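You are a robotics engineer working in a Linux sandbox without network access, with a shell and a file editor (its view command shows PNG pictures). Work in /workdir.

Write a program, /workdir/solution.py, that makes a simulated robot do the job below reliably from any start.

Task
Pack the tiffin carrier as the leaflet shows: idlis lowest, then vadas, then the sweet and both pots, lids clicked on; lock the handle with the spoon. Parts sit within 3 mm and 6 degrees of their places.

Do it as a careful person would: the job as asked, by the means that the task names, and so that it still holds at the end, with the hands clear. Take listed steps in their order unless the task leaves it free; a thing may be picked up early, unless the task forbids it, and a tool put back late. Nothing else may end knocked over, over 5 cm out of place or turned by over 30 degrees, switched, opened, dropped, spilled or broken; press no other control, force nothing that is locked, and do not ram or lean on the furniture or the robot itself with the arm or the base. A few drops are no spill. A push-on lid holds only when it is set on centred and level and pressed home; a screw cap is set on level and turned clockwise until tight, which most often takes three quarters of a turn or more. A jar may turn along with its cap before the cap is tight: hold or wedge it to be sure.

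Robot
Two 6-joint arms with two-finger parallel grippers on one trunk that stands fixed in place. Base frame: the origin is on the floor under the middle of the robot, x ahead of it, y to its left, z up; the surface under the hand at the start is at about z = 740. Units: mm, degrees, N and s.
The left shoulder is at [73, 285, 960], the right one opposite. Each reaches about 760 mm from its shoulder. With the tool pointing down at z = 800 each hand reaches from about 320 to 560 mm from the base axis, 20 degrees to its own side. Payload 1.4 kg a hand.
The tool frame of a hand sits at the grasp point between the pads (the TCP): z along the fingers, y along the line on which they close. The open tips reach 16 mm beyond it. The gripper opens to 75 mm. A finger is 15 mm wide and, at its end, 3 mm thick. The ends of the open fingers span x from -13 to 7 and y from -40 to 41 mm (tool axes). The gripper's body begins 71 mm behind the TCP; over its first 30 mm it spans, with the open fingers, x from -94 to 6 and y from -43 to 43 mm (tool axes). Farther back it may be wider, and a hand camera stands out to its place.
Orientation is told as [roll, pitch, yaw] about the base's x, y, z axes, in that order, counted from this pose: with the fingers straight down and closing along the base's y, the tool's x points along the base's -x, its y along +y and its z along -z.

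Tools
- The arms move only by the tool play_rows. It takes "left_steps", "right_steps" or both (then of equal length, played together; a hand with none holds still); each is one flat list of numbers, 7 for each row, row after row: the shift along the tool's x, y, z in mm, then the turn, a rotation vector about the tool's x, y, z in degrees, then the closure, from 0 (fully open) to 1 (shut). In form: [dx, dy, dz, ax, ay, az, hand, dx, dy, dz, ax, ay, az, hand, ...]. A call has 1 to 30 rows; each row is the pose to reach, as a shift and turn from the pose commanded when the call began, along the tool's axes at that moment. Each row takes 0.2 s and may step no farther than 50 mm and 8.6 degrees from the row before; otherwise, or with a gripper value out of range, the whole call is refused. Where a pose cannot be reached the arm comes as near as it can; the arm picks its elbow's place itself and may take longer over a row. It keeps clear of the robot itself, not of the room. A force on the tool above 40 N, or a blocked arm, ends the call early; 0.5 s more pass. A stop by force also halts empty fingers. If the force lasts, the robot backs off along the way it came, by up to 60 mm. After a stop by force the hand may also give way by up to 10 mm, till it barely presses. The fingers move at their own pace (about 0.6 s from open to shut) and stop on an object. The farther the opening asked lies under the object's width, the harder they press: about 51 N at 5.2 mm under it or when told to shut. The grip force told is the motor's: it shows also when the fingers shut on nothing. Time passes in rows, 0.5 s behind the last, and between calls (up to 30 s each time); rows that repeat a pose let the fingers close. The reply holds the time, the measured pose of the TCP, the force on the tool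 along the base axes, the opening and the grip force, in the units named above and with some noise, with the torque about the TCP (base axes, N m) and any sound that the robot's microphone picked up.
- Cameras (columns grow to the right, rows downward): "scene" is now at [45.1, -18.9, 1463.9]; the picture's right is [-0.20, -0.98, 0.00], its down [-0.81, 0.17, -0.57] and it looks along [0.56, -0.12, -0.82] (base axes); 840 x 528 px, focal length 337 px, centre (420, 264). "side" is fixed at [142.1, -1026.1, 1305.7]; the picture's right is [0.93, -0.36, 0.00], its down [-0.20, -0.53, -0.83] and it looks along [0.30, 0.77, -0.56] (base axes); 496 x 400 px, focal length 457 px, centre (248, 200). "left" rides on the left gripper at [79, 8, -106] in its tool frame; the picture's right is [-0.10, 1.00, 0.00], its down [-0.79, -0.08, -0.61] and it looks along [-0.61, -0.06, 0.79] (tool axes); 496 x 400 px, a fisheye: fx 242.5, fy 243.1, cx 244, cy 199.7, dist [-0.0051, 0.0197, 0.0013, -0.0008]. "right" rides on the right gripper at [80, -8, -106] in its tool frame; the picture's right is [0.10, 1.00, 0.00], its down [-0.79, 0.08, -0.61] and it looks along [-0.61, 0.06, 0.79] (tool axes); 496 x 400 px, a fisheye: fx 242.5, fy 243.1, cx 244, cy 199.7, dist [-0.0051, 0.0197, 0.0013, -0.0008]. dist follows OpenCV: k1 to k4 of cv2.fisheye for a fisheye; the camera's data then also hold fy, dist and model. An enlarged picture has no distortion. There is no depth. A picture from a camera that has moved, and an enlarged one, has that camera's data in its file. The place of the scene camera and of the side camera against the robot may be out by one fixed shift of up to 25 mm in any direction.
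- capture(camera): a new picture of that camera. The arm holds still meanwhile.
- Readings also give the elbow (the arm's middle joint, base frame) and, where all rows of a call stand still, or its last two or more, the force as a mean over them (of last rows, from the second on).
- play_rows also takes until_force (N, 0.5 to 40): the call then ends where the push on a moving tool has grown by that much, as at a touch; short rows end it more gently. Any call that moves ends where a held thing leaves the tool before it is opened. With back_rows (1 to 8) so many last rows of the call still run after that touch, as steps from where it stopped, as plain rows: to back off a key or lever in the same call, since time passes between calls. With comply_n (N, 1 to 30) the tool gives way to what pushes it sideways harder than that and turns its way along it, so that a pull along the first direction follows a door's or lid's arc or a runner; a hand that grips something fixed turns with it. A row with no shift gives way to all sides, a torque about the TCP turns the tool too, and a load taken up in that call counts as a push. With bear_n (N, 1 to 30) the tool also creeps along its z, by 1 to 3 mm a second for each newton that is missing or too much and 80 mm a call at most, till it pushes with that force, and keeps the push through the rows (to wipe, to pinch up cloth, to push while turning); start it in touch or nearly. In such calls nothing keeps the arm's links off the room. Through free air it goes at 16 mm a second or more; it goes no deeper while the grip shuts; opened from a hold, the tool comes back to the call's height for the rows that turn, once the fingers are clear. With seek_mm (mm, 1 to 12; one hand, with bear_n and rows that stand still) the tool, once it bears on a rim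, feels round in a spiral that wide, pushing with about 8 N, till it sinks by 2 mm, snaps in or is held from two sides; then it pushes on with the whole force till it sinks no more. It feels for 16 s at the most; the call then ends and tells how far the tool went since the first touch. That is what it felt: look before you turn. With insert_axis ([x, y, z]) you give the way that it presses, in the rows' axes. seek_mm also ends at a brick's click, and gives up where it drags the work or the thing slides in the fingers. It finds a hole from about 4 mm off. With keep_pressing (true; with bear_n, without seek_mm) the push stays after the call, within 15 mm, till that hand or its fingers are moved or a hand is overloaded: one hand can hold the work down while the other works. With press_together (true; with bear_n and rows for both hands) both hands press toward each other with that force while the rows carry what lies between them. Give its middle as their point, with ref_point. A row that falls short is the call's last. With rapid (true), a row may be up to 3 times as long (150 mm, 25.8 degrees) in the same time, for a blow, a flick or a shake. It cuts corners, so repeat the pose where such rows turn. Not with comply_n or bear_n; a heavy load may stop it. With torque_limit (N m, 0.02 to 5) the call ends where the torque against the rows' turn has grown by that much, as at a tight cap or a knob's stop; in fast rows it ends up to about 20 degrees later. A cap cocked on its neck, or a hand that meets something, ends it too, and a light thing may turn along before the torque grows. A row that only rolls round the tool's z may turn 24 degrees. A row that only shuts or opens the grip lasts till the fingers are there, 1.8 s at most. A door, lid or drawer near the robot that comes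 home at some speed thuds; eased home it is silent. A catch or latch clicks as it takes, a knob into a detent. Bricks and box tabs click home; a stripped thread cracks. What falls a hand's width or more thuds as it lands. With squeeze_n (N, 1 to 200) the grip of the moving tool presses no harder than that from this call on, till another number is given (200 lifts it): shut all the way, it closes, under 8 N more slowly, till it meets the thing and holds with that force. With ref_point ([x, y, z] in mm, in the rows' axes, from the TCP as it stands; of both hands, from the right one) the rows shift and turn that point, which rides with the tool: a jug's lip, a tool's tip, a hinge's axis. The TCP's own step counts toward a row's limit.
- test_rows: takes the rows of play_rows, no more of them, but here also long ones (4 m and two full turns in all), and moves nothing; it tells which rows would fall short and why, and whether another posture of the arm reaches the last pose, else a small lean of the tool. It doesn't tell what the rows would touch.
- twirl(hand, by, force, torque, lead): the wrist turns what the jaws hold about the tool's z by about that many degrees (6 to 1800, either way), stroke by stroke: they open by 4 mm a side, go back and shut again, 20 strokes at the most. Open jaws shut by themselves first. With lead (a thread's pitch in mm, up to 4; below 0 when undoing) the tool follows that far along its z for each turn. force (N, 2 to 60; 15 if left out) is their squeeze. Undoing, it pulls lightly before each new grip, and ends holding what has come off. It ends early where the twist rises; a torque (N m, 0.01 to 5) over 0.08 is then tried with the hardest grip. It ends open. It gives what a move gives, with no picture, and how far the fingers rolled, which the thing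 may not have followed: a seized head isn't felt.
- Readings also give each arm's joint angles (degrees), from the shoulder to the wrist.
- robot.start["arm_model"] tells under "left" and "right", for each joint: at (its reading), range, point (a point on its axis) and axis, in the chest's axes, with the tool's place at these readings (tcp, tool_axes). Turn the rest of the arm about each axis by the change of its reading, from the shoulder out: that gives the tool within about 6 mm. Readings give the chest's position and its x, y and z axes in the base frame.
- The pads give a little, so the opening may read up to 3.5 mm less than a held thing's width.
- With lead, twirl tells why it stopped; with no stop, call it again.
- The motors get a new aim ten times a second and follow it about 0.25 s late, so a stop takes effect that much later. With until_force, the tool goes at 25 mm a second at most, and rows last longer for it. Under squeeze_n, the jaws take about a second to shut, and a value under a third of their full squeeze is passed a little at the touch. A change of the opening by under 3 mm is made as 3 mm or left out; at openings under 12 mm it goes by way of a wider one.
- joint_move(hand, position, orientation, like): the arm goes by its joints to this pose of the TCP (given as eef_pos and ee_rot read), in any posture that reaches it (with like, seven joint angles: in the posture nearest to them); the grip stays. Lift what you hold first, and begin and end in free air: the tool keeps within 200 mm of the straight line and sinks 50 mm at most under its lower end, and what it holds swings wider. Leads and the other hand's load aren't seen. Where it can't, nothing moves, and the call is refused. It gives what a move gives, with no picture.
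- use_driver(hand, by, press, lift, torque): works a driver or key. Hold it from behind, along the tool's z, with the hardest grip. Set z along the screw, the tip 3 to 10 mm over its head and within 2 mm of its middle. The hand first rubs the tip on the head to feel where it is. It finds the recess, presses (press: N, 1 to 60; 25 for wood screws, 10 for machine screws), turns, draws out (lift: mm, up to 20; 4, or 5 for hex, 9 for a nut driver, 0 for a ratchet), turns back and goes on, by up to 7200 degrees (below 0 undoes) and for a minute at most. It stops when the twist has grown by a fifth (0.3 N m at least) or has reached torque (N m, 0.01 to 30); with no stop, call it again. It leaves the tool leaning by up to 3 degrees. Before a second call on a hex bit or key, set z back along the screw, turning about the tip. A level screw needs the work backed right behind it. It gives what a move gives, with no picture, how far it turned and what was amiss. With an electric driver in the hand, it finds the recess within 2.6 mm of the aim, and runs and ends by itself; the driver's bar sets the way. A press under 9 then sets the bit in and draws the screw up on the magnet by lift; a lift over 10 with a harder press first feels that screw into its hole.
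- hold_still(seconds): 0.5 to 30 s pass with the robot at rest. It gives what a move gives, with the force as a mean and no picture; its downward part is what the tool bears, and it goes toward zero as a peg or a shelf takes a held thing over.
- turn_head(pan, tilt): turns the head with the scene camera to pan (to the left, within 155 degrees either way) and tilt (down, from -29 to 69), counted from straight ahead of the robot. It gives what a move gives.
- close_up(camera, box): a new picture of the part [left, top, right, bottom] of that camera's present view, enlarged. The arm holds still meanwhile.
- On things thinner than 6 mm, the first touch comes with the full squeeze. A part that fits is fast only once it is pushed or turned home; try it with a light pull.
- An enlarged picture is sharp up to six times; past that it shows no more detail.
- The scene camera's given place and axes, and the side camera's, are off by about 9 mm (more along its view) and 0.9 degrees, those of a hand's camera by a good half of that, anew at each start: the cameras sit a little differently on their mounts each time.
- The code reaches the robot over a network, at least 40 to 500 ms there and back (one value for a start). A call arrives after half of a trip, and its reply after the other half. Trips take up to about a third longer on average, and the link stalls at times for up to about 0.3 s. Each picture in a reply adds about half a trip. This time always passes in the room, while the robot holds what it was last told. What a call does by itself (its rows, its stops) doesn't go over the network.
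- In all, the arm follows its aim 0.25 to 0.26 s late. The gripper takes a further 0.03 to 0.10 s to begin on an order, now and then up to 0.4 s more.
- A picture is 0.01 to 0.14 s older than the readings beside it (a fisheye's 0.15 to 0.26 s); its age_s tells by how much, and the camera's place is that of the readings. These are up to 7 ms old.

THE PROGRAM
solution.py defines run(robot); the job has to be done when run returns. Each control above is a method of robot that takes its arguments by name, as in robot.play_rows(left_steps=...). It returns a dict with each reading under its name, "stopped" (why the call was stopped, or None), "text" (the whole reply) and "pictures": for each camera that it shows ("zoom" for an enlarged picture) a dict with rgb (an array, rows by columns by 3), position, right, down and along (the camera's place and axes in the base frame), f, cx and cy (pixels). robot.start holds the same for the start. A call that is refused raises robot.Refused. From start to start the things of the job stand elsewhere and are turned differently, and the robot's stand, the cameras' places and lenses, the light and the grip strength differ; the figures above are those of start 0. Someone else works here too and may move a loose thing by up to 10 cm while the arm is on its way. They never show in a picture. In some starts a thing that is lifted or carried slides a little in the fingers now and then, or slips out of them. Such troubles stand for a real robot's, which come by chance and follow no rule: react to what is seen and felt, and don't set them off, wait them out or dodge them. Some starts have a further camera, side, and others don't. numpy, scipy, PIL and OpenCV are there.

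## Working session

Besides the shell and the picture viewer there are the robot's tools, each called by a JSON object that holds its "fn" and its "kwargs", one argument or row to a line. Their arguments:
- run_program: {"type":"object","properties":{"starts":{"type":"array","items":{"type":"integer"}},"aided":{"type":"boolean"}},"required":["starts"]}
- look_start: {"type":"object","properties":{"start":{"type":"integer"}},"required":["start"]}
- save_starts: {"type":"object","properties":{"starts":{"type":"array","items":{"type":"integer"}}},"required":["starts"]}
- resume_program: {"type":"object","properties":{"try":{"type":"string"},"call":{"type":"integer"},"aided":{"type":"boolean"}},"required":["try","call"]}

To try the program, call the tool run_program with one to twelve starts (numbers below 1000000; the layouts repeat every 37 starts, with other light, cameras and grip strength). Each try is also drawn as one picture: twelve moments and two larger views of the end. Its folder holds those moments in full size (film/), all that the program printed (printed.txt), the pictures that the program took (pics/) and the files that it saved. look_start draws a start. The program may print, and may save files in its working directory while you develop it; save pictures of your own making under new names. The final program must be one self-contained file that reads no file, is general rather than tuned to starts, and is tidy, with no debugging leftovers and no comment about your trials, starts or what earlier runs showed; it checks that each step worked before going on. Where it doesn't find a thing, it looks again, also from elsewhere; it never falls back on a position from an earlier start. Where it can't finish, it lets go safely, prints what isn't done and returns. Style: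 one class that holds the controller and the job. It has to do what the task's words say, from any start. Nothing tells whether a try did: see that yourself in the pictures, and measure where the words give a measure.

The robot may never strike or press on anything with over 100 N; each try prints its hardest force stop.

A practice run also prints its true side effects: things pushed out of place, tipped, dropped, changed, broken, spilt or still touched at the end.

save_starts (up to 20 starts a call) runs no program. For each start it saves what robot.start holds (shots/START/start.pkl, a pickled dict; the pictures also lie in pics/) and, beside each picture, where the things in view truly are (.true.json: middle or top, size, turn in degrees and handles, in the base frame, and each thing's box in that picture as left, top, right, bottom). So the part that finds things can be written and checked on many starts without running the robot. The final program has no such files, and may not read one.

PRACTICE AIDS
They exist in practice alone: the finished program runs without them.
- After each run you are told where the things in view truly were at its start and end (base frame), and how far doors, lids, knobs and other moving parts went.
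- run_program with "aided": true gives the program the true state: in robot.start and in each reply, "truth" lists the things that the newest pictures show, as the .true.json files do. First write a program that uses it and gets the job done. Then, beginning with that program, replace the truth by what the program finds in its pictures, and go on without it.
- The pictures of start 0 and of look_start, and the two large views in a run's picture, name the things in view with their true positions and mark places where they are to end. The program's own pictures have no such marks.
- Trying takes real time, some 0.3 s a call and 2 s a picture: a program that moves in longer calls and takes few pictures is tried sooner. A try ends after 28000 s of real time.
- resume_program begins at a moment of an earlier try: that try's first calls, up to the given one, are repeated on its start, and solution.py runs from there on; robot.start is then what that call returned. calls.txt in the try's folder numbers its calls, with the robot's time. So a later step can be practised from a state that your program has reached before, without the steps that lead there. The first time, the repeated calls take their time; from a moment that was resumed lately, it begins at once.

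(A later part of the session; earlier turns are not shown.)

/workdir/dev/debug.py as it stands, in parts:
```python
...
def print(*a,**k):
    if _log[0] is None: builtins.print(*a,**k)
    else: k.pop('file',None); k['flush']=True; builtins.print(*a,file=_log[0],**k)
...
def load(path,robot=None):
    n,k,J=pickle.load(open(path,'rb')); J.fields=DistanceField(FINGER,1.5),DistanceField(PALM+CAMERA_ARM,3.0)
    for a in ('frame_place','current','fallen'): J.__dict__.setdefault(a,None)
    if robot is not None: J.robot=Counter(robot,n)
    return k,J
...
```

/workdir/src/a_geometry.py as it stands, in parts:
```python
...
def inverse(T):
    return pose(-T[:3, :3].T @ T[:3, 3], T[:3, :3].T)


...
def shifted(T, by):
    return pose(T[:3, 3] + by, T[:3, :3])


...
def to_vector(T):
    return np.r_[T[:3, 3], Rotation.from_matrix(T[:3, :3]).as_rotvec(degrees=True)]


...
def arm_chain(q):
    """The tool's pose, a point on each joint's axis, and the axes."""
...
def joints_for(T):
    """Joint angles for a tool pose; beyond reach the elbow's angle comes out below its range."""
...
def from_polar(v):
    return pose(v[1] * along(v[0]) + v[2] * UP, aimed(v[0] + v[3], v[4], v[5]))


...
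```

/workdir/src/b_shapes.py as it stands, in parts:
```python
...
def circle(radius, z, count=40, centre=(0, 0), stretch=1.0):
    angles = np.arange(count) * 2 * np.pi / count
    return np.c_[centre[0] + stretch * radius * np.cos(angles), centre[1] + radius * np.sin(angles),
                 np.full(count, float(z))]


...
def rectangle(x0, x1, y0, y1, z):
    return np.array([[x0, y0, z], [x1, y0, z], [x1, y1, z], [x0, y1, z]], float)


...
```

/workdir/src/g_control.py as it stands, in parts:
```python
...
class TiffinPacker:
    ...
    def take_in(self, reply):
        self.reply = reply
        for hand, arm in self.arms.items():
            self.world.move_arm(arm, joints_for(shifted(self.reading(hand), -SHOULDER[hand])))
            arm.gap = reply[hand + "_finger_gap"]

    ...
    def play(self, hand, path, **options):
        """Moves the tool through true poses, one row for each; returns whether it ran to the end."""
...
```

{"fn": "run_program", "kwargs": {
  "starts": [0,10,13],
  "aided": true
}}

```text
start 0: the program ran to its end; ended at 426 s after 291 calls; force stops 0; side effects: none; picture: runs/018_start0/film.png
truly, at the start (base frame, mm): tiffin frame middle [496.0, -198.0, 833.0], turned 89.0 degrees; tiffin tin middle [595.0, -13.0, 766.0], turned -27.0 degrees; tiffin tin middle [592.0, -367.0, 766.0], turned 97.0 degrees; tiffin tin middle [566.0, 191.0, 766.0], turned -54.0 degrees; idli middle [366.0, 153.0, 755.0], turned -85.0 degrees; vada middle [288.0, 146.0, 754.0], turned -85.0 degrees; idli middle [372.0, 75.0, 755.0], turned -85.0 degrees; vada middle [294.0, 69.0, 754.0], turned -85.0 degrees; idli middle [378.0, -3.0, 755.0], turned -85.0 degrees; vada middle [301.0, -9.0, 754.0], turned -85.0 degrees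; chutney pot middle [264.0, -421.0, 755.0], turned -159.0 degrees; chutney pot middle [476.0, -341.0, 755.0], turned 57.0 degrees; laddoo sweet middle [379.0, -215.0, 758.0], turned -168.0 degrees; tiffin lid middle [652.0, -545.0, 752.0], turned 178.0 degrees; carrying handle middle [407.0, -504.0, 765.0], turned 135.0 degrees; tiffin spoon middle [298.0, -566.0, 754.0], turned -90.0 degrees
truly, at the end (base frame, mm): tiffin frame middle [496.0, -198.0, 833.0], turned 89.0 degrees; tiffin tin middle [595.0, -13.0, 766.0], turned -27.0 degrees; tiffin tin middle [592.0, -367.0, 766.0], turned 97.0 degrees; tiffin tin middle [566.0, 191.0, 766.0], turned -54.0 degrees; idli middle [366.0, 153.0, 755.0], turned -85.0 degrees; vada middle [288.0, 146.0, 754.0], turned -85.0 degrees; idli middle [372.0, 75.0, 755.0], turned -85.0 degrees; vada middle [294.0, 69.0, 754.0], turned -85.0 degrees; idli middle [378.0, -3.0, 755.0], turned -85.0 degrees; vada middle [301.0, -9.0, 754.0], turned -85.0 degrees; chutney pot middle [264.0, -421.0, 755.0], turned -159.0 degrees; chutney pot middle [476.0, -341.0, 755.0], turned 57.0 degrees; laddoo sweet middle [379.0, -215.0, 758.0], turned -168.0 degrees; tiffin lid middle [652.0, -545.0, 752.0], turned 178.0 degrees; carrying handle middle [407.0, -504.0, 765.0], turned 135.0 degrees; tiffin spoon middle [298.0, -566.0, 754.0], turned -90.0 degrees
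['stopped', 'text', 'time', 'left_eef_pos', 'left_ee_rot', 'left_wrist_force', 'left_ft_torque', 'left_finger_gap', 'left_finger_force', 'left_joint angles', 'left_elbow', 'right_eef_pos', 'right_ee_rot', 'right_wrist_force', 'right_ft_torque', 'right_finger_gap', 'right_finger_force', 'right_joint angles', 'right_elbow', "left joints allow a turn about the tool's z of", "right joints allow a turn about the tool's z of", 'chest position', 'chest axes', 'head pan, tilt', 'truth', 'pictures']

start 10: the program ran to its end; ended at 419 s after 291 calls; force stops 0; side effects: none; picture: runs/018_start10/film.png
truly, at the start (base frame, mm): tiffin frame middle [561.0, -170.0, 833.0], turned -11.0 degrees; tiffin tin middle [551.0, 3.0, 766.0], turned 71.0 degrees; tiffin tin middle [567.0, -343.0, 766.0], turned -5.0 degrees; tiffin tin middle [556.0, 195.0, 766.0], turned -24.0 degrees; idli middle [366.0, 185.0, 755.0], turned -89.0 degrees; vada middle [288.0, 184.0, 754.0], turned -89.0 degrees; idli middle [367.0, 107.0, 755.0], turned -89.0 degrees; vada middle [289.0, 106.0, 754.0], turned -89.0 degrees; idli middle [368.0, 29.0, 755.0], turned -89.0 degrees; vada middle [290.0, 28.0, 754.0], turned -89.0 degrees; chutney pot middle [461.0, -637.0, 755.0], turned 27.0 degrees; chutney pot middle [364.0, -290.0, 755.0], turned 121.0 degrees; laddoo sweet middle [321.0, -92.0, 758.0], turned -160.0 degrees; tiffin lid middle [589.0, -613.0, 752.0], turned -24.0 degrees; carrying handle middle [399.0, -439.0, 765.0], turned 138.0 degrees; tiffin spoon middle [334.0, -615.0, 754.0], turned -116.0 degrees
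truly, at the end (base frame, mm): tiffin frame middle [561.0, -170.0, 833.0], turned -11.0 degrees; tiffin tin middle [551.0, 3.0, 766.0], turned 71.0 degrees; tiffin tin middle [567.0, -343.0, 766.0], turned -5.0 degrees; tiffin tin middle [556.0, 195.0, 766.0], turned -24.0 degrees; idli middle [366.0, 185.0, 755.0], turned -89.0 degrees; vada middle [288.0, 184.0, 754.0], turned -89.0 degrees; idli middle [367.0, 107.0, 755.0], turned -89.0 degrees; vada middle [289.0, 106.0, 754.0], turned -89.0 degrees; idli middle [368.0, 29.0, 755.0], turned -89.0 degrees; vada middle [290.0, 28.0, 754.0], turned -89.0 degrees; chutney pot middle [461.0, -637.0, 755.0], turned 27.0 degrees; chutney pot middle [364.0, -290.0, 755.0], turned 121.0 degrees; laddoo sweet middle [321.0, -92.0, 758.0], turned -160.0 degrees; tiffin lid middle [589.0, -613.0, 752.0], turned -24.0 degrees; carrying handle middle [399.0, -439.0, 765.0], turned 138.0 degrees; tiffin spoon middle [334.0, -615.0, 754.0], turned -116.0 degrees
['stopped', 'text', 'time', 'left_eef_pos', 'left_ee_rot', 'left_wrist_force', 'left_ft_torque', 'left_finger_gap', 'left_finger_force', 'left_joint angles', 'left_elbow', 'right_eef_pos', 'right_ee_rot', 'right_wrist_force', 'right_ft_torque', 'right_finger_gap', 'right_finger_force', 'right_joint angles', 'right_elbow', "left joints allow a turn about the tool's z of", "right joints allow a turn about the tool's z of", 'chest position', 'chest axes', 'head pan, tilt', 'truth', 'pictures']

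start 13: the program ran to its end; ended at 435 s after 291 calls; force stops 0; side effects: none; picture: runs/018_start13/film.png
truly, at the start (base frame, mm): tiffin frame middle [506.0, -123.0, 833.0], turned -67.0 degrees; tiffin tin middle [539.0, 69.0, 766.0], turned 80.0 degrees; tiffin tin middle [593.0, -297.0, 766.0], turned 101.0 degrees; tiffin tin middle [699.0, 277.0, 766.0], turned 36.0 degrees; idli middle [377.0, 328.0, 755.0], turned -85.0 degrees; vada middle [300.0, 321.0, 754.0], turned -85.0 degrees; idli middle [384.0, 250.0, 755.0], turned -85.0 degrees; vada middle [306.0, 243.0, 754.0], turned -85.0 degrees; idli middle [391.0, 173.0, 755.0], turned -85.0 degrees; vada middle [313.0, 166.0, 754.0], turned -85.0 degrees; chutney pot middle [368.0, -185.0, 755.0], turned 10.0 degrees; chutney pot middle [423.0, 67.0, 755.0], turned 137.0 degrees; laddoo sweet middle [318.0, 69.0, 758.0], turned 88.0 degrees; tiffin lid middle [697.0, -476.0, 752.0], turned 122.0 degrees; carrying handle middle [450.0, -460.0, 765.0], turned 149.0 degrees; tiffin spoon middle [296.0, -462.0, 754.0], turned -109.0 degrees
truly, at the end (base frame, mm): tiffin frame middle [506.0, -123.0, 833.0], turned -67.0 degrees; tiffin tin middle [539.0, 69.0, 766.0], turned 80.0 degrees; tiffin tin middle [593.0, -297.0, 766.0], turned 101.0 degrees; tiffin tin middle [699.0, 277.0, 766.0], turned 36.0 degrees; idli middle [377.0, 328.0, 755.0], turned -85.0 degrees; vada middle [300.0, 321.0, 754.0], turned -85.0 degrees; idli middle [384.0, 250.0, 755.0], turned -85.0 degrees; vada middle [306.0, 243.0, 754.0], turned -85.0 degrees; idli middle [391.0, 173.0, 755.0], turned -85.0 degrees; vada middle [313.0, 166.0, 754.0], turned -85.0 degrees; chutney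 pot middle [368.0, -185.0, 755.0], turned 10.0 degrees; chutney pot middle [423.0, 67.0, 755.0], turned 137.0 degrees; laddoo sweet middle [318.0, 69.0, 758.0], turned 88.0 degrees; tiffin lid middle [697.0, -476.0, 752.0], turned 122.0 degrees; carrying handle middle [450.0, -460.0, 765.0], turned 149.0 degrees; tiffin spoon middle [296.0, -462.0, 754.0], turned -109.0 degrees
['stopped', 'text', 'time', 'left_eef_pos', 'left_ee_rot', 'left_wrist_force', 'left_ft_torque', 'left_finger_gap', 'left_finger_force', 'left_joint angles', 'left_elbow', 'right_eef_pos', 'right_ee_rot', 'right_wrist_force', 'right_ft_torque', 'right_finger_gap', 'right_finger_force', 'right_joint angles', 'right_elbow', "left joints allow a turn about the tool's z of", "right joints allow a turn about the tool's z of", 'chest position', 'chest axes', 'head pan, tilt', 'truth', 'pictures']
```

```bash
cd /workdir; cat > dev/plot.py <<'EOF'
import cv2,numpy as np
def panel(series,w=330,h=210,title='',xl=None,yl=None,lines=True):
    im=np.full((h,w,3),255,np.uint8); X=np.concatenate([s[0] for s in series]); Y=np.concatenate([s[1] for s in series])
    xl=xl or (X.min()-1e-3,X.max()+1e-3); yl=yl or (Y.min()-1e-3,Y.max()+1e-3)
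    P=lambda x,y:(int(8+(x-xl[0])/(xl[1]-xl[0])*(w-16)),int(h-8-(y-yl[0])/(yl[1]-yl[0])*(h-26)))
    cv2.line(im,P(xl[0],0),P(xl[1],0),(200,200,200)); cv2.line(im,P(0,yl[0]),P(0,yl[1]),(200,200,200))
    for s,c in zip(series,[(0,0,0),(0,0,220),(0,150,0),(220,0,0),(200,0,200),(0,160,200)]*3):
        p=[P(x,y) for x,y in zip(*s)]
        for q in p: cv2.circle(im,q,2,c,-1)
        if lines:
            for a,b in zip(p,p[1:]): cv2.line(im,a,b,c)
    cv2.putText(im,f'{title} x{xl[0]:.1f}..{xl[1]:.1f} y{yl[0]:.1f}..{yl[1]:.1f}',(2,12),0,.4,(0,0,0)); cv2.rectangle(im,(0,0),(w-1,h-1),(0,0,0)); return im
def save(rows,f='/tmp/m.png'): cv2.imwrite(f,np.vstack([np.hstack(r) for r in rows]))
EOF
cat > dev/fr1.py <<'EOF'
import pickle,sys; sys.path.insert(0,'/workdir/dev'); from plot import *
rows=[]
for st,h in ((0,'left'),(0,'right'),(10,'left'),(13,'right')):
    L=pickle.load(open(f'/workdir/runs/018_start{st}/fric.pkl','rb')); row=[]
    for j in range(6):
        S=[]
        for k in range(3):
            M=[e for e in L if e['tag']==f'{k}ramp']; b=[e for e in L if e['tag']==f'{k}move'][0]['cmd'][h][-1]
            S.append((np.array([e['cmd'][h][-1][j]-b[j] for e in M]),np.array([e['read'][h][j]-b[j] for e in M])))
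        row.append(panel(S,title=f'{st}{h[0]} J{j+1}',xl=(-1.6,1.6),yl=(-1.6,1.6),w=300,h=280))
    rows.append(row)
save(rows)
EOF
python dev/fr1.py
```

```text
(no output)
```

View /tmp/m.png

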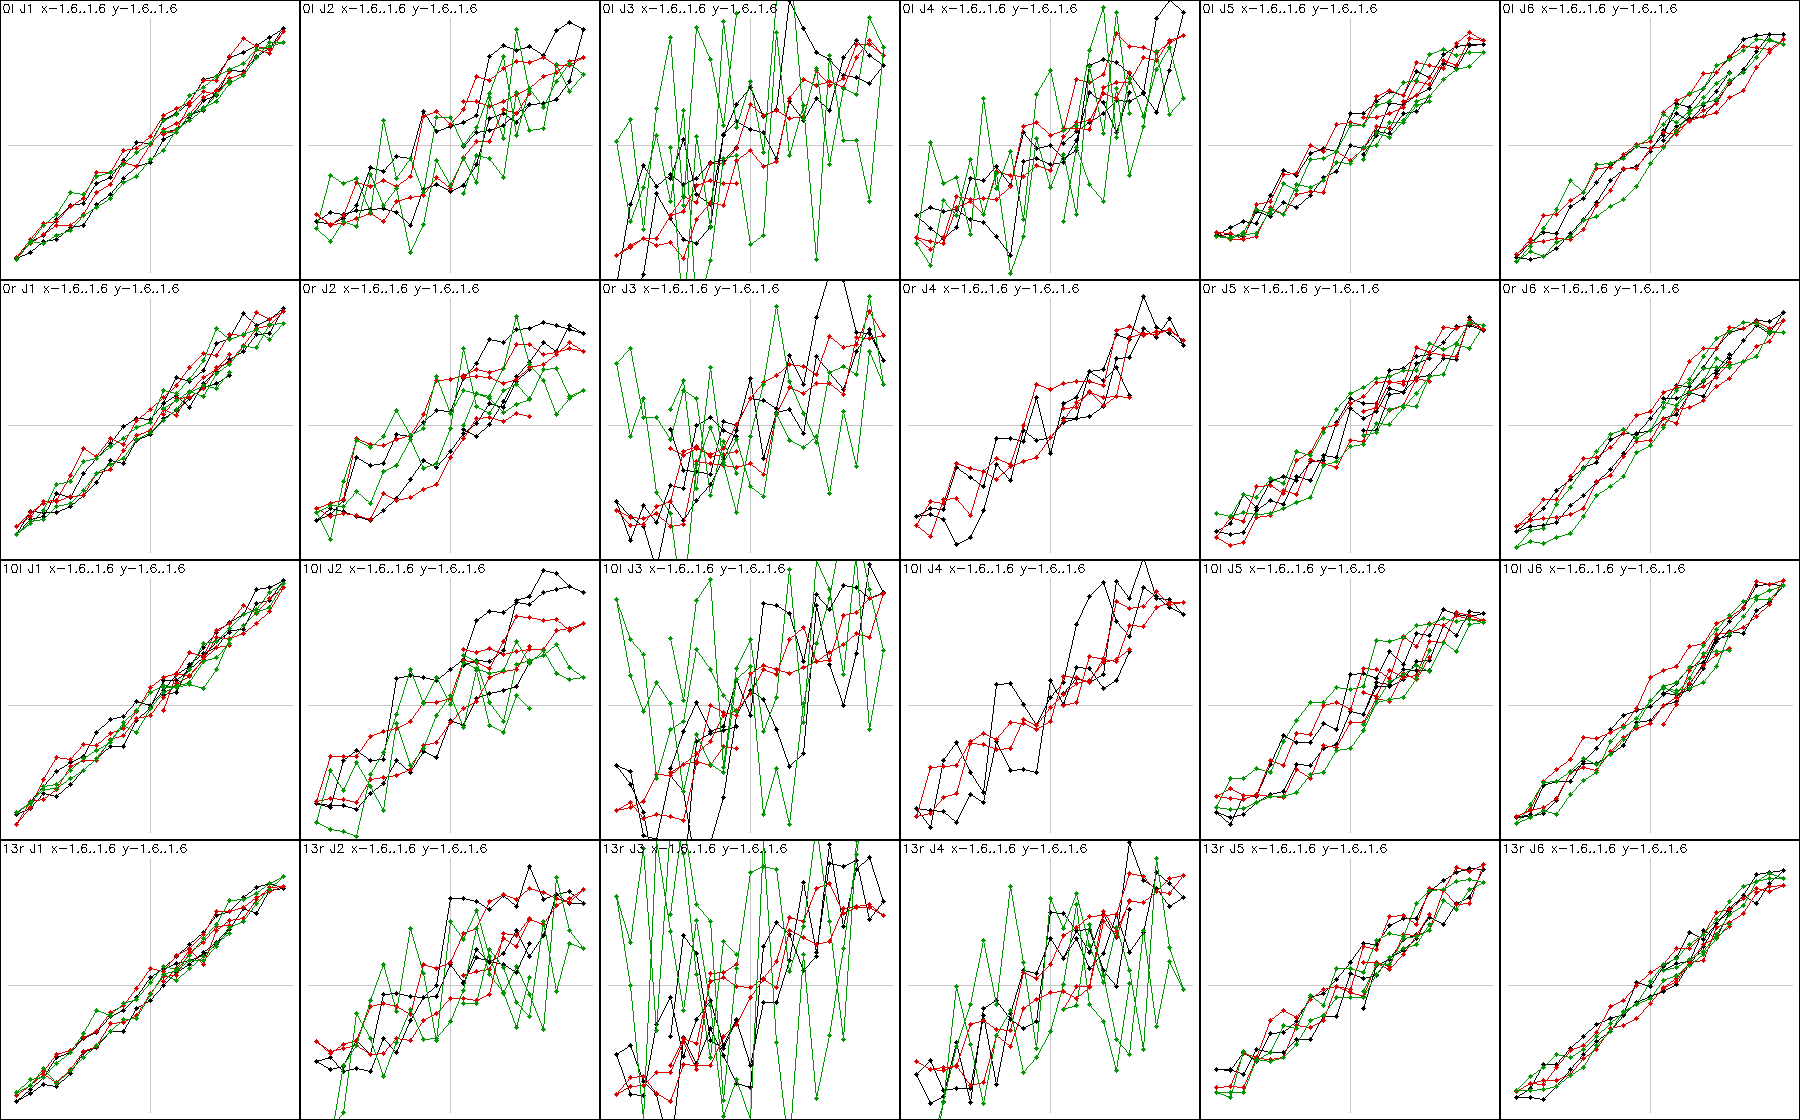

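```bash
cd /workdir; cat > dev/fr2.py <<'EOF'
exec(open('/workdir/dev/core.py').read())
for st in (0,10,13):
  L=pickle.load(open(f'/workdir/runs/018_start{st}/fric.pkl','rb'))
  for h in HANDS:
    raw=np.array([e['raw'][h] for e in L]); rd=np.array([e['read'][h] for e in L])
    for k in (0,100,200): print(st,h,raw[k],rd[k])
    m=slice(97,194)
    R=raw[:,[0,1,3,4,5,6]]
    print('   diff',np.median((rd-R)[m],0),np.std((rd-R)[m],0),' sum',np.median((rd+R)[m],0),np.std((rd+R)[m],0))
EOF
python dev/fr2.py | head -16
```

```text
0 left [ 1.6 42.6  0.  46.4 60.1 98.5 14.2] [ -1.59  42.59  46.37  60.17   8.48 -14.18]
0 left [ -0.2  25.9   0.   69.9  71.4  83.  -29.3] [ 0.24 25.9  69.81 71.49 -7.1  29.32]
0 left [  3.6  51.4   0.   28.3  87.9 115.6  60.7] [ -3.58  51.4   28.29  87.86  25.54 -60.65]
   diff [  0.4    0.01  -0.02   0.   -89.99  58.62] [1.69 0.05 0.07 0.06 0.05 1.72]  sum [  0.    51.77 139.78 143.12  75.84  -0.  ] [0.04 1.55 1.7  1.75 1.79 0.05]
0 right [ -1.4  41.9   0.   47.2  59.5  81.4 -13.8] [ -1.42  42.03  47.07  59.64   8.59 -13.82]
0 right [ 0.4 25.9  0.  69.9 71.5 97.3 29.3] [ 0.37 25.97 69.93 71.5  -7.23 29.37]
0 right [ -3.5  51.    0.   29.5  79.9  64.8 -60.4] [ -3.48  51.    29.48  79.87  25.22 -60.39]
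   diff [  -0.01    0.     -0.      0.   -104.37   -0.  ] [0.04 0.05 0.07 0.06 1.79 0.04]  sum [  0.43  51.52 139.91 143.19  90.    58.64] [1.68 1.49 1.62 1.7  0.04 1.72]
10 left [ 1.6 43.2  0.  44.8 61.  98.6 14.2] [ -1.61  43.14  44.94  60.88   8.64 -14.18]
10 left [ -0.4  26.    0.   69.8  71.3  82.6 -29.2] [ 0.42 26.03 69.77 71.31 -7.34 29.19]
10 left [  3.7  51.1   0.   29.1  83.3 115.5  60.7] [ -3.69  51.25  28.85  83.45  25.49 -60.74]
   diff [  0.42   0.01  -0.     0.   -90.01  58.39] [1.67 0.05 0.07 0.06 0.04 1.78]  sum [  0.    51.65 139.92 142.97  75.55  -0.01] [0.03 1.58 1.75 1.71 1.79 0.04]
10 right [ -1.4  42.1   0.   47.1  59.9  81.4 -14.1] [ -1.45  42.12  47.03  59.9    8.59 -14.14]
10 right [ 0.2 25.9  0.  70.  71.3 97.1 29.3] [ 0.23 25.98 69.99 71.32 -7.05 29.32]
10 right [ -3.5  51.3   0.   29.3  81.6  64.4 -60.6] [ -3.51  51.41  29.11  81.68  25.53 -60.58]
   diff [   0.01   -0.      0.     -0.01 -104.18   -0.01] [0.03 0.05 0.08 0.06 1.77 0.04]  sum [  0.38  51.77 139.91 142.62  90.    58.6 ] [1.7  1.58 1.8  1.75 0.05 1.81]
```

```bash
cd /workdir; cat > dev/fr1.py <<'EOF'
import pickle,sys; sys.path.insert(0,'/workdir/dev'); from plot import *
def raw(e,h):
    r=np.array(e['raw'][h])[[0,1,3,4,5,6]]; r[4]-=90
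    return r*([-1,1,1,1,1,-1] if h=='left' else [1,1,1,1,-1,1])
if __name__=='__main__':
  rows=[]
  for st,h in ((0,'left'),(0,'right'),(10,'left'),(13,'right')):
    L=pickle.load(open(f'/workdir/runs/018_start{st}/fric.pkl','rb')); row=[]
    for j in range(6):
        S=[]
        for k in range(2):
            M=[e for e in L if e['tag']==f'{k}ramp']; b=[e for e in L if e['tag']==f'{k}move'][0]['cmd'][h][-1]
            S.append((np.array([e['cmd'][h][-1][j]-b[j] for e in M]),np.array([raw(e,h)[j]-b[j] for e in M])))
        row.append(panel(S,title=f'{st}{h[0]} J{j+1}',xl=(-1.6,1.6),yl=(-1.6,1.6),w=300,h=280))
    rows.append(row)
  save(rows)
EOF
python dev/fr1.py
```

```text
(no output)
```

View /tmp/m.png

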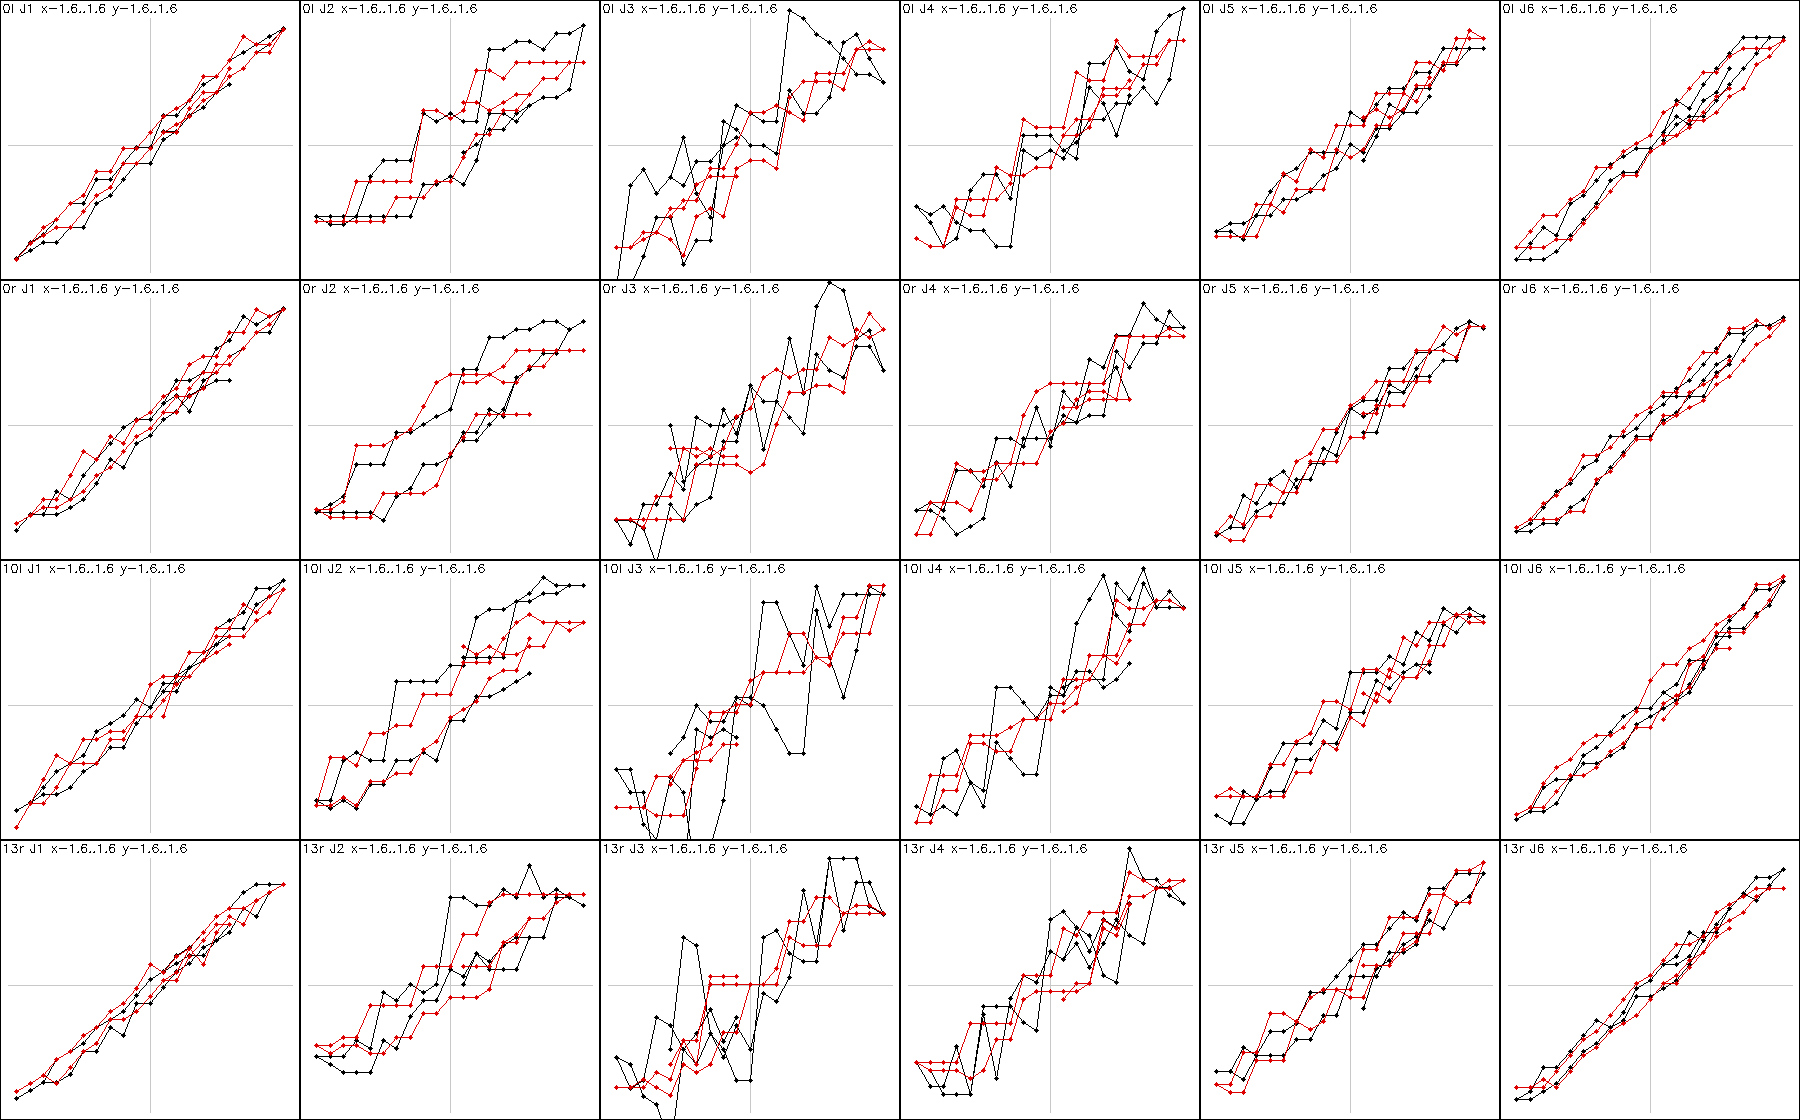

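```bash
cd /workdir; cat > dev/fr3.py <<'EOF'
exec(open('/workdir/dev/core.py').read())
sys.path.insert(0,'/workdir/dev'); from fr1 import raw
def err(e,h):
    A=arm_chain(e['cmd'][h][-1])[0]; B=arm_chain(e['read'][h])[0]
    return np.r_[(B-A)[:3,3],A[:3,:3]@to_vector(inverse(A)@B)[3:]]
Ls={st:pickle.load(open(f'/workdir/runs/018_start{st}/fric.pkl','rb')) for st in (0,10,13)}
for k in range(3):
  for tag in ('ramp','rand1','rand3','rand6','dither0','dither1'):
    E=[np.array([err(e,h) for e in Ls[st] if e['tag']==f'{k}{tag}']) for st in Ls for h in HANDS]
    print(k,tag.ljust(8),'mean',np.vstack(E).mean(0),'std',np.vstack([e-e.mean(0) for e in E]).std(0),'between',np.std([e.mean(0) for e in E],0)[:3])
L=Ls[0]
for i in list(range(0,4))+list(range(97,130))+[144,145]: 
    e=L[i]; print(e['tag'],e['t'],e['cmd']['left'][-1],raw(e,'left'),err(e,'left'),e['F']['left'])
EOF
python dev/fr3.py
```

```text
0 ramp     mean [-0.13 -0.08 -0.77 -0.01  0.1  -0.01] std [0.48 1.66 2.2  0.22 0.31 0.16] between [0.13 0.26 0.3 ]
0 rand1    mean [-0.04  0.38 -1.13  0.04  0.17  0.02] std [0.88 1.79 3.06 0.19 0.38 0.3 ] between [0.13 0.26 0.21]
0 rand3    mean [-0.48  0.65 -0.27  0.07  0.1  -0.03] std [0.51 1.7  2.63 0.25 0.3  0.16] between [0.29 0.26 0.5 ]
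0 rand6    mean [-0.01  0.56 -1.21 -0.04  0.13  0.02] std [0.47 1.35 2.4  0.18 0.26 0.36] between [0.27 0.31 0.47]
0 dither0  mean [-0.18  0.3  -1.12 -0.09  0.14 -0.02] std [0.49 0.58 2.05 0.08 0.21 0.1 ] between [0.3  0.41 0.28]
0 dither1  mean [ 0.05  0.59 -1.14 -0.12  0.14  0.06] std [0.6  0.81 1.52 0.08 0.17 0.11] between [0.18 0.3  0.55]
1 ramp     mean [-0.04  0.19 -0.23 -0.    0.06  0.03] std [0.52 1.38 1.66 0.23 0.33 0.1 ] between [0.06 0.23 0.26]
1 rand1    mean [ 0.08  0.16 -0.15  0.01  0.07 -0.03] std [1.01 1.28 2.31 0.2  0.37 0.28] between [0.08 0.18 0.25]
1 rand3    mean [-0.17  0.09 -0.37 -0.02  0.16 -0.03] std [0.73 1.28 1.94 0.22 0.36 0.26] between [0.18 0.22 0.41]
1 rand6    mean [ 0.27  0.09 -0.34  0.01  0.06 -0.03] std [0.69 1.16 1.55 0.28 0.22 0.27] between [0.12 0.1  0.24]
1 dither0  mean [-0.27 -0.38 -0.34 -0.04  0.13  0.05] std [0.58 0.67 0.68 0.11 0.11 0.1 ] between [0.17 0.28 0.18]
1 dither1  mean [-0.18 -0.26 -0.29 -0.12  0.07  0.05] std [0.44 0.55 0.75 0.09 0.12 0.12] between [0.27 0.19 0.2 ]
2 ramp     mean [11.74 -1.2   2.09 -0.26 -2.85 -0.02] std [2.73 1.71 2.26 0.25 0.75 0.14] between [12.8   0.82  2.8 ]
2 rand1    mean [11.84 -0.66  1.91 -0.26 -2.86  0.01] std [3.46 1.22 3.08 0.24 0.89 0.25] between [12.83  0.93  2.75]
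2 rand3    mean [12.71 -1.45  2.06 -0.23 -3.06 -0.01] std [2.92 1.26 2.58 0.22 0.7  0.27] between [13.82  1.24  3.89]
2 rand6    mean [12.34 -1.38  1.84 -0.21 -3.   -0.01] std [2.79 1.15 2.33 0.26 0.76 0.26] between [13.09  1.2   2.95]
2 dither0  mean [11.17 -1.33  0.97 -0.27 -2.58 -0.  ] std [3.12 0.76 2.15 0.13 0.8  0.12] between [12.09  0.86  2.45]
2 dither1  mean [10.51 -0.95  1.23 -0.28 -2.46  0.02] std [2.67 0.68 1.78 0.11 0.67 0.11] between [10.8   0.6   2.23]
0move 7.7 [ -1.57  42.7   46.41  59.97   8.69 -14.16] [ -1.6  42.6  46.4  60.1   8.5 -14.2] [-0.7  -0.8   0.8  -0.19  0.05 -0.11] [-1.3, 0.6, -0.6]
0hold 11.4 [ -1.57  42.7   46.41  59.97   8.69 -14.16] [ -1.6  42.6  46.4  60.1   8.6 -14.2] [-0.6  -0.7   1.   -0.19  0.05 -0.11] [-1.1, -0.7, -0.7]
0ramp 12.4 [ -1.42  42.85  46.26  60.12   8.84 -14.01] [ -1.4  42.6  46.5  59.9   8.5 -14.1] [ 0.13 -0.84  0.96 -0.29 -0.19 -0.05] [-2.3, 0.7, -2.1]
0ramp 13.5 [ -1.27  43.    46.11  60.27   8.99 -13.86] [ -1.4  42.7  46.4  60.    8.8 -13.9] [ 0.17 -1.57  0.82 -0.2  -0.17 -0.14] [-2.6, 0.4, -0.6]
1move 148.7 [ 0.04 25.36 70.3  71.28 -7.44 29.19] [-0.1 25.9 69.8 71.4 -7.1 29.1] [ 1.5   0.4  -1.3   0.32  0.16  0.05] [3.3, 0.0, 1.5]
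1hold 152.4 [ 0.04 25.36 70.3  71.28 -7.44 29.19] [ 0.1 25.9 69.9 71.4 -7.1 29.2] [ 1.1   1.4  -1.5   0.37  0.25  0.15] [1.1, 0.0, 0.2]
1ramp 153.4 [ 0.19 25.51 70.15 71.43 -7.29 29.34] [ 0.2 25.9 69.9 71.4 -7.1 29.3] [ 1.16  0.41 -1.06  0.19  0.12  0.01] [1.5, -1.3, 1.0]
1ramp 154.3 [ 0.34 25.66 70.   71.58 -7.14 29.49] [ 0.2 25.9 69.9 71.4 -7.  29.3] [ 1.13 -0.67 -0.72  0.01 -0.01  0.07] [0.7, -0.3, 0.3]
1ramp 155.3 [ 0.49 25.81 69.85 71.73 -6.99 29.64] [ 0.5 25.8 69.9 71.5 -7.1 29.5] [ 1.    0.04 -0.18 -0.08 -0.19  0.16] [2.0, -0.2, 1.2]
1ramp 156.2 [ 0.64 25.96 69.7  71.88 -6.84 29.79] [ 0.7 25.9 69.8 72.  -7.  29.5] [-1.02 -0.04 -0.14 -0.18  0.2   0.28] [-0.7, -0.5, -0.4]
1ramp 157.2 [ 0.79 26.11 69.55 72.03 -6.69 29.94] [ 0.7 26.  69.5 72.  -6.7 29.6] [-0.03 -0.83  1.19 -0.02 -0.13  0.24] [2.0, 0.4, 1.6]
1ramp 158.1 [ 0.94 26.26 69.4  72.18 -6.54 30.09] [ 0.9 26.  69.5 72.  -6.7 29.8] [ 0.26 -1.02  1.22 -0.2  -0.26  0.2 ] [-0.3, -0.8, -0.4]
1ramp 159.1 [ 1.09 26.41 69.25 72.33 -6.39 30.24] [ 1.  26.2 69.2 72.3 -6.4 29.9] [ 0.06 -1.2   1.86 -0.05 -0.23  0.21] [1.3, -0.2, 1.0]
1ramp 160.0 [ 1.24 26.56 69.1  72.48 -6.24 30.39] [ 1.2 26.2 69.2 72.3 -6.4 30.2] [ 0.27 -0.69  1.79 -0.23 -0.37  0.18] [0.1, 0.3, -0.2]
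1ramp 161.0 [ 1.39 26.71 68.95 72.63 -6.09 30.54] [ 1.2 26.4 69.  72.6 -6.  30.3] [-0.22 -1.48  1.72 -0.04 -0.26 -0.01] [-3.1, 0.3, -2.1]
1ramp 161.9 [ 1.54 26.86 68.8  72.78 -5.94 30.69] [ 1.5 26.4 69.  72.6 -6.1 30.5] [-0.1  -1.16  2.14 -0.21 -0.4   0.05] [-0.7, 0.1, -0.2]
1ramp 162.9 [ 1.39 26.71 68.95 72.63 -6.09 30.54] [ 1.3 26.4 69.  72.6 -6.1 30.4] [-0.22 -0.88  1.92  0.05 -0.31  0.01] [-0.3, -0.5, 0.6]
1ramp 163.9 [ 1.24 26.56 69.1  72.48 -6.24 30.39] [ 1.3 26.4 69.1 72.4 -6.1 30.4] [-0.03  0.51  1.19  0.09 -0.21  0.02] [0.9, 0.0, 1.3]
1ramp 164.9 [ 1.09 26.41 69.25 72.33 -6.39 30.24] [ 1.4 26.4 69.2 72.4 -6.5 30.4] [ 0.06  1.9   0.66 -0.04 -0.01  0.09] [0.2, -1.1, 1.0]
1ramp 165.8 [ 0.94 26.26 69.4  72.18 -6.54 30.09] [ 1.1 26.4 69.1 72.4 -6.4 30.3] [-0.14  1.88  0.52  0.14  0.12  0.02] [0.5, 0.1, -0.8]
1ramp 166.8 [ 0.79 26.11 69.55 72.03 -6.69 29.94] [ 0.9 26.4 68.9 72.6 -6.4 30.1] [-0.13  1.37  0.99  0.31  0.26 -0.04] [-0.9, -0.7, -0.4]
1ramp 167.7 [ 0.64 25.96 69.7  71.88 -6.84 29.79] [ 0.9 26.2 69.4 72.1 -6.8 30.1] [ 0.28  1.76 -0.94  0.09  0.28 -0.08] [3.1, -0.2, 0.7]
1ramp 168.7 [ 0.49 25.81 69.85 71.73 -6.99 29.64] [ 0.6 26.3 69.5 72.1 -6.8 29.9] [-0.2   1.44 -1.28  0.26  0.41 -0.04] [1.5, -0.2, 0.6]
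1ramp 169.6 [ 0.34 25.66 70.   71.58 -7.14 29.49] [ 0.5 26.3 69.4 72.2 -6.8 29.7] [-0.17  2.23 -1.72  0.36  0.59 -0.03] [-0.4, -1.0, -1.2]
1ramp 170.7 [ 0.19 25.51 70.15 71.43 -7.29 29.34] [ 0.4 25.8 70.  71.5 -7.2 29.6] [ 0.26  2.01 -1.76  0.15  0.25 -0.01] [0.7, 1.0, 0.8]
1ramp 171.7 [ 0.04 25.36 70.3  71.28 -7.44 29.19] [ 0.2 25.7 70.1 71.5 -7.2 29.3] [-0.1   1.6  -1.4   0.28  0.3   0.13] [1.6, 0.1, 1.1]
1ramp 172.8 [-0.11 25.21 70.45 71.13 -7.59 29.04] [-0.  25.8 70.1 71.5 -7.2 29.2] [ 0.05  1.99 -1.94  0.43  0.56  0.04] [0.0, -0.6, 0.6]
1ramp 173.8 [-0.26 25.06 70.6  70.98 -7.74 28.89] [-0.  25.8 70.  71.6 -7.6 29.1] [-0.    2.37 -2.19  0.26  0.66  0.1 ] [-0.2, 0.2, -0.5]
1ramp 174.8 [-0.41 24.91 70.75 70.83 -7.89 28.74] [-0.3 24.9 70.9 70.8 -7.5 28.9] [-0.04  2.16 -0.93  0.47  0.08  0.05] [1.7, -0.3, 1.1]
1ramp 175.8 [-0.56 24.76 70.9  70.68 -8.04 28.59] [-0.3 24.9 71.1 70.6 -7.9 28.9] [-0.28  2.64 -1.58  0.31  0.18  0.01] [0.8, 0.1, 0.9]
1ramp 176.7 [-0.71 24.61 71.05 70.53 -8.19 28.44] [-0.6 24.9 71.1 70.6 -7.8 28.6] [-0.1   1.73 -2.03  0.41  0.35  0.02] [0.1, -0.6, 0.3]
1ramp 177.7 [-0.86 24.46 71.2  70.38 -8.34 28.29] [-0.7 24.9 71.1 70.6 -8.2 28.5] [-0.22  1.61 -2.08  0.24  0.45 -0.02] [0.6, 0.3, 0.0]
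1ramp 178.6 [-1.01 24.31 71.35 70.23 -8.49 28.14] [-0.9 24.9 71.  70.6 -8.2 28.3] [-0.14  1.6  -2.43  0.34  0.62 -0.  ] [-0.1, 0.1, -0.5]
1ramp 179.6 [-1.16 24.16 71.5  70.08 -8.64 27.99] [-1.  24.4 71.5 70.  -8.6 28.3] [ 0.56  1.68 -1.58  0.09  0.19 -0.09] [2.4, -0.9, 0.4]
1ramp 180.5 [-1.31 24.01 71.65 69.93 -8.79 27.84] [-1.2 24.4 71.6 70.  -8.6 28.1] [ 0.25  1.86 -2.13  0.27  0.31  0.05] [0.3, 0.3, 0.9]
1ramp 181.7 [-1.46 23.86 71.8  69.78 -8.94 27.69] [-1.4 24.4 71.5 70.1 -8.6 27.9] [ 0.36  1.85 -2.59  0.43  0.57  0.07] [0.9, -0.1, -0.6]
1ramp 182.6 [-1.31 24.01 71.65 69.93 -8.79 27.84] [-1.2 24.4 71.5 70.  -8.6 27.9] [ 0.05  1.26 -1.93  0.19  0.36  0.03] [1.5, -0.5, 0.9]
1ramp 197.3 [ 0.94 26.26 69.4  72.18 -6.54 30.09] [ 1.  26.  69.4 72.1 -6.6 29.9] [-0.24 -0.02  1.62 -0.06 -0.22  0.12] [-2.2, 0.0, -0.7]
1hold 201.1 [ 0.94 26.26 69.4  72.18 -6.54 30.09] [ 0.9 26.1 69.3 72.3 -6.6 29.9] [-0.04 -0.12  1.92 -0.06 -0.22  0.12] [-0.4, -0.2, -0.2]
```

```bash
cd /workdir; cat > dev/fr4.py <<'EOF'
exec(open('/workdir/dev/fr3.py').read().split('for k in range(3)')[0])
for st in Ls:
  for h in HANDS:
    for e in [e for e in Ls[st] if e['tag'][0]=='2'][0:60:20]: print(st,h[0],e['cmd'][h][-1],raw(e,h),err(e,h),e['stopped'])
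S=pickle.load(open('/workdir/shots/0/start.pkl','rb'))
for h in HANDS: print([j['range'] for j in S['arm_model'][h]['joints']] if 'joints' in S['arm_model'][h] else S['arm_model'][h])
EOF
python dev/fr4.py
```

```text
0 l [ -4.13  50.74  29.05  87.15  24.99 -61.22] [ -4.   50.4  29.5  87.   24.8 -60.8] [-0.8   0.5   1.   -0.09  0.05 -0.3 ] None
0 l [ -3.98  50.89  28.9   87.3   25.14 -61.07] [ -3.8  50.7  29.   87.3  25.2 -61. ] [-0.32  1.71  1.23  0.11 -0.07  0.09] None
0 l [ -4.28  50.59  29.2   87.    24.84 -61.37] [ -4.5  50.6  28.7  87.4  24.8 -61.8] [-0.17 -2.41  1.36 -0.16 -0.21  0.07] None
0 r [ -4.13  50.74  29.05  87.15  24.99 -61.22] [ -4.   49.8  30.5  80.3  24.8 -61.1] [24.4  -1.2   6.   -0.54 -6.25 -0.03] None
0 r [ -3.98  50.89  28.9   87.3   25.14 -61.07] [ -3.7  51.2  28.8  79.7  25.4 -61. ] [31.78  1.31  4.43 -0.17 -7.39  0.31] None
0 r [ -4.28  50.59  29.2   87.    24.84 -61.37] [ -4.3  50.2  29.6  79.9  24.5 -61.6] [28.43 -3.41  7.06 -0.89 -7.13  0.05] None
10 l [ -4.13  50.74  29.05  87.15  24.99 -61.22] [ -4.   51.2  27.9  82.9  24.7 -61.1] [20.2  -1.1   4.4  -0.57 -4.78 -0.07] None
10 l [ -3.98  50.89  28.9   87.3   25.14 -61.07] [ -3.9  51.3  29.3  83.3  25.2 -61. ] [15.78  0.01 -2.57 -0.12 -3.15  0.05] None
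10 l [ -4.28  50.59  29.2   87.    24.84 -61.37] [ -4.5  50.6  28.7  83.1  24.5 -61.4] [17.53 -4.31  4.96 -0.75 -4.39 -0.29] None
10 r [ -4.13  50.74  29.05  87.15  24.99 -61.22] [ -4.   50.3  29.4  81.4  24.8 -61.1] [22.9  -0.9   6.8  -0.56 -5.85 -0.02] None
10 r [ -3.98  50.89  28.9   87.3   25.14 -61.07] [ -3.8  51.6  27.3  81.   25.3 -61. ] [30.18 -0.29  6.63 -0.37 -7.11  0.13] None
10 r [ -4.28  50.59  29.2   87.    24.84 -61.37] [ -4.6  50.2  30.6  81.8  24.7 -61.4] [17.63 -4.81  0.06 -0.46 -4.05 -0.36] None
13 l [ -4.13  50.74  29.05  87.15  24.99 -61.22] [ -4.   51.2  27.7  87.9  24.6 -61.1] [ 0.2   0.2   2.   -0.39 -0.08 -0.04] None
13 l [ -3.98  50.89  28.9   87.3   25.14 -61.07] [ -4.   51.2  28.7  87.6  25.4 -61. ] [-0.52  0.81 -1.17  0.34  0.31  0.03] None
13 l [ -4.28  50.59  29.2   87.    24.84 -61.37] [ -4.4  50.1  30.5  86.3  24.5 -61.6] [-0.47 -1.61 -1.54 -0.38  0.02  0.02] None
13 r [ -4.13  50.74  29.05  87.15  24.99 -61.22] [ -4.1  49.5  31.6  85.8  24.9 -60.8] [-1.3   0.3  -1.2  -0.04  0.13 -0.35] None
13 r [ -3.98  50.89  28.9   87.3   25.14 -61.07] [ -3.9  51.3  27.9  87.9  25.2 -61. ] [ 0.28  0.71  1.03  0.03 -0.02 -0.01] None
13 r [ -4.28  50.59  29.2   87.    24.84 -61.37] [ -4.6  50.1  30.4  86.3  24.8 -61.5] [-0.27 -2.41 -1.54 -0.03  0.02 -0.19] None
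{'at': [49.22, 27.42, 0.0, 70.67, 81.66, 89.87, 49.03], 'range': [[-148.0, 173.0], [-88.0, 118.0], [0.0, 0.0], [2.0, 175.0], [-88.0, 88.0], [2.0, 178.0], [-118.0, 118.0]], 'point': [[60.0, 300.0, -40.9], [73.0, 284.8, 0.0], [73.0, 284.8, 0.0], [152.5, 192.8, 234.3], [316.4, 2.7, 259.2], [342.4, -27.4, 185.4], [316.7, 2.3, 149.9]], 'axis': [[0.0, 0.0, -1.0], [0.7572, 0.6532, 0.0], [0.0, 0.0, 0.0], [0.7572, 0.6532, 0.0], [0.7572, 0.6532, 0.0], [0.6532, -0.7572, 0.0043], [-0.0011, 0.0047, 1.0]], 'slides': [False, False, False, False, False, False, False], 'tcp': [272.8, 1.8, 18.9], 'tool_axes': [[-1.0, 0.0034, -0.0011], [0.0034, 1.0, -0.0047], [0.0011, -0.0047, -1.0]]}
{'at': [0.84, 8.12, 0.0, 96.46, 75.22, 89.72, 0.82], 'range': [[-148.0, 173.0], [-88.0, 118.0], [0.0, 0.0], [2.0, 175.0], [-88.0, 88.0], [2.0, 178.0], [-118.0, 118.0]], 'point': [[60.0, -300.0, -40.9], [80.0, -299.7, 0.0], [80.0, -299.7, 0.0], [117.3, -299.1, 261.4], [369.5, -295.4, 257.8], [409.2, -294.9, 183.9], [369.8, -295.3, 148.5]], 'axis': [[0.0, 0.0, 1.0], [-0.0147, 0.9999, 0.0], [0.0, 0.0, 0.0], [-0.0147, 0.9999, 0.0], [-0.0147, 0.9999, 0.0], [-0.9999, -0.0147, -0.0035], [0.0034, 0.0049, -1.0]], 'slides': [False, False, False, False, False, False, False], 'tcp': [326.3, -294.7, 17.3], 'tool_axes': [[-1.0, -0.0004, -0.0034], [-0.0005, 1.0, 0.0049], [0.0034, 0.0049, -1.0]]}
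```

```bash
cd /workdir; grep -h offsets runs/017_start{0,10,13,5}/log.txt | grep -v 'offsets \[0.0'; cat > solution.py <<'EOF'
exec(open('/workdir/dev/core.py').read())
def run(robot):
    J=TiffinPacker(robot); L=[]; rng=np.random.default_rng(1)
    def go(qs,tag):
        rows={}
        for h in HANDS:
            aims=[shifted(arm_chain(q)[0],SHOULDER[h]) for q in qs]
            rows[h+'_steps']=np.ravel([np.r_[to_vector(inverse(J.command[h])@a),0] for a in aims]).tolist(); J.command[h]=aims[-1]
        r=robot.play_rows(**rows); J.take_in(r); L.append(dict(tag=tag,t=r['time'],cmd=qs[-1],read={h:J.arms[h].read.copy() for h in HANDS}))
    A=np.array([.4,1.2,-.8,.5,-.5,.5]); f=[1,-.8,.6,-.45,.3,-.15,0]
    P=[(A,[0,0]),(A,f),(A,np.repeat(f,2)),(A,[1,-.7,.45,-.2,0]),(.75*A,[1,-.9,.8,-.7,.6,-.5,.4,-.3,0]),(1.5*A,[1,-.8,.65,-.5,.4,-.3,.2,0]),(np.abs(A),f),(1.5*A,[1,-.5,0]),(A,[1,-.9,.8,-.7,.6,-.5,.4,-.3,.2,-.1,0,0])]
    first=True
    for k,(rad,yaw,tilt) in enumerate(((520,15,34),(400,-30,15),(280,60,30))):
        base=joints_for(from_polar([0,rad,30,yaw,tilt,0]))
        if first:
            for h in HANDS: J.play(h,[shifted(arm_chain(J.arms[h].read+(base-J.arms[h].read)*s)[0],SHOULDER[h]) for s in np.linspace(0,1,16)[1:]])
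            first=False
        else: go([cur+(base-cur)*s for s in np.linspace(0,1,29)[1:]],'move')
        cur=base
        for i in range(8):
            for p,(a,f) in enumerate(P):
                e=joints_for(from_polar(np.array([0,rad,30,yaw,tilt,0])+rng.uniform(-1,1,6)*[.8,5,8,1,1,1]))
                go([(cur+e)/2,e]+[e+a*x for x in f],f'{k}_{p}'); cur=e
    pickle.dump(L,open('fric.pkl','wb'))
EOF
```

```text
      left offsets [0.4 -0.4 0.4 -1.6 -0.8 2.3] shoulder [-6.8 1.3 -2.3 0.1 -0.2 0.0] cam [2.9 3.3 2.0 0.1 0.5 0.0]
      right offsets [0.2 0.9 0.3 1.9 0.2 0.9] shoulder [6.4 -1.3 3.6 0.2 0.2 0.0] cam [0.6 -4.3 4.4 -0.1 0.5 0.3]
      left offsets [0.8 -1.8 2.5 1.1 0.2 -0.2] shoulder [2.9 3.1 -2.2 -0.0 0.0 0.0] cam [-1.5 2.4 -0.1 -0.1 0.2 -0.3]
      right offsets [0.9 0.7 0.4 1.9 -1.0 0.8] shoulder [2.9 2.8 2.0 -0.1 -0.2 0.0] cam [-2.2 5.3 1.0 0.5 -0.1 0.2]
      left offsets [0.3 0.7 -0.1 -0.9 1.2 0.5] shoulder [4.5 -1.4 0.7 0.2 -0.1 0.0] cam [0.5 2.6 -6.0 -0.4 0.1 -0.4]
      right offsets [0.8 1.2 -1.6 -1.5 -0.9 -2.5] shoulder [1.2 0.5 -0.2 -0.0 -0.1 0.0] cam [-2.3 -3.6 7.7 0.4 0.0 -0.3]
      left offsets [0.4 -0.6 0.5 -0.3 0.4 -2.0] shoulder [9.1 2.4 -1.3 -0.2 0.3 0.0] cam [4.5 1.8 -7.1 0.3 0.0 -0.7]
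      right offsets [-1.1 0.5 -1.2 -4.1 2.2 4.8] shoulder [-12.3 1.3 2.0 -0.6 0.4 -0.0] cam [-5.0 1.4 3.6 0.2 -0.4 -0.3]
```

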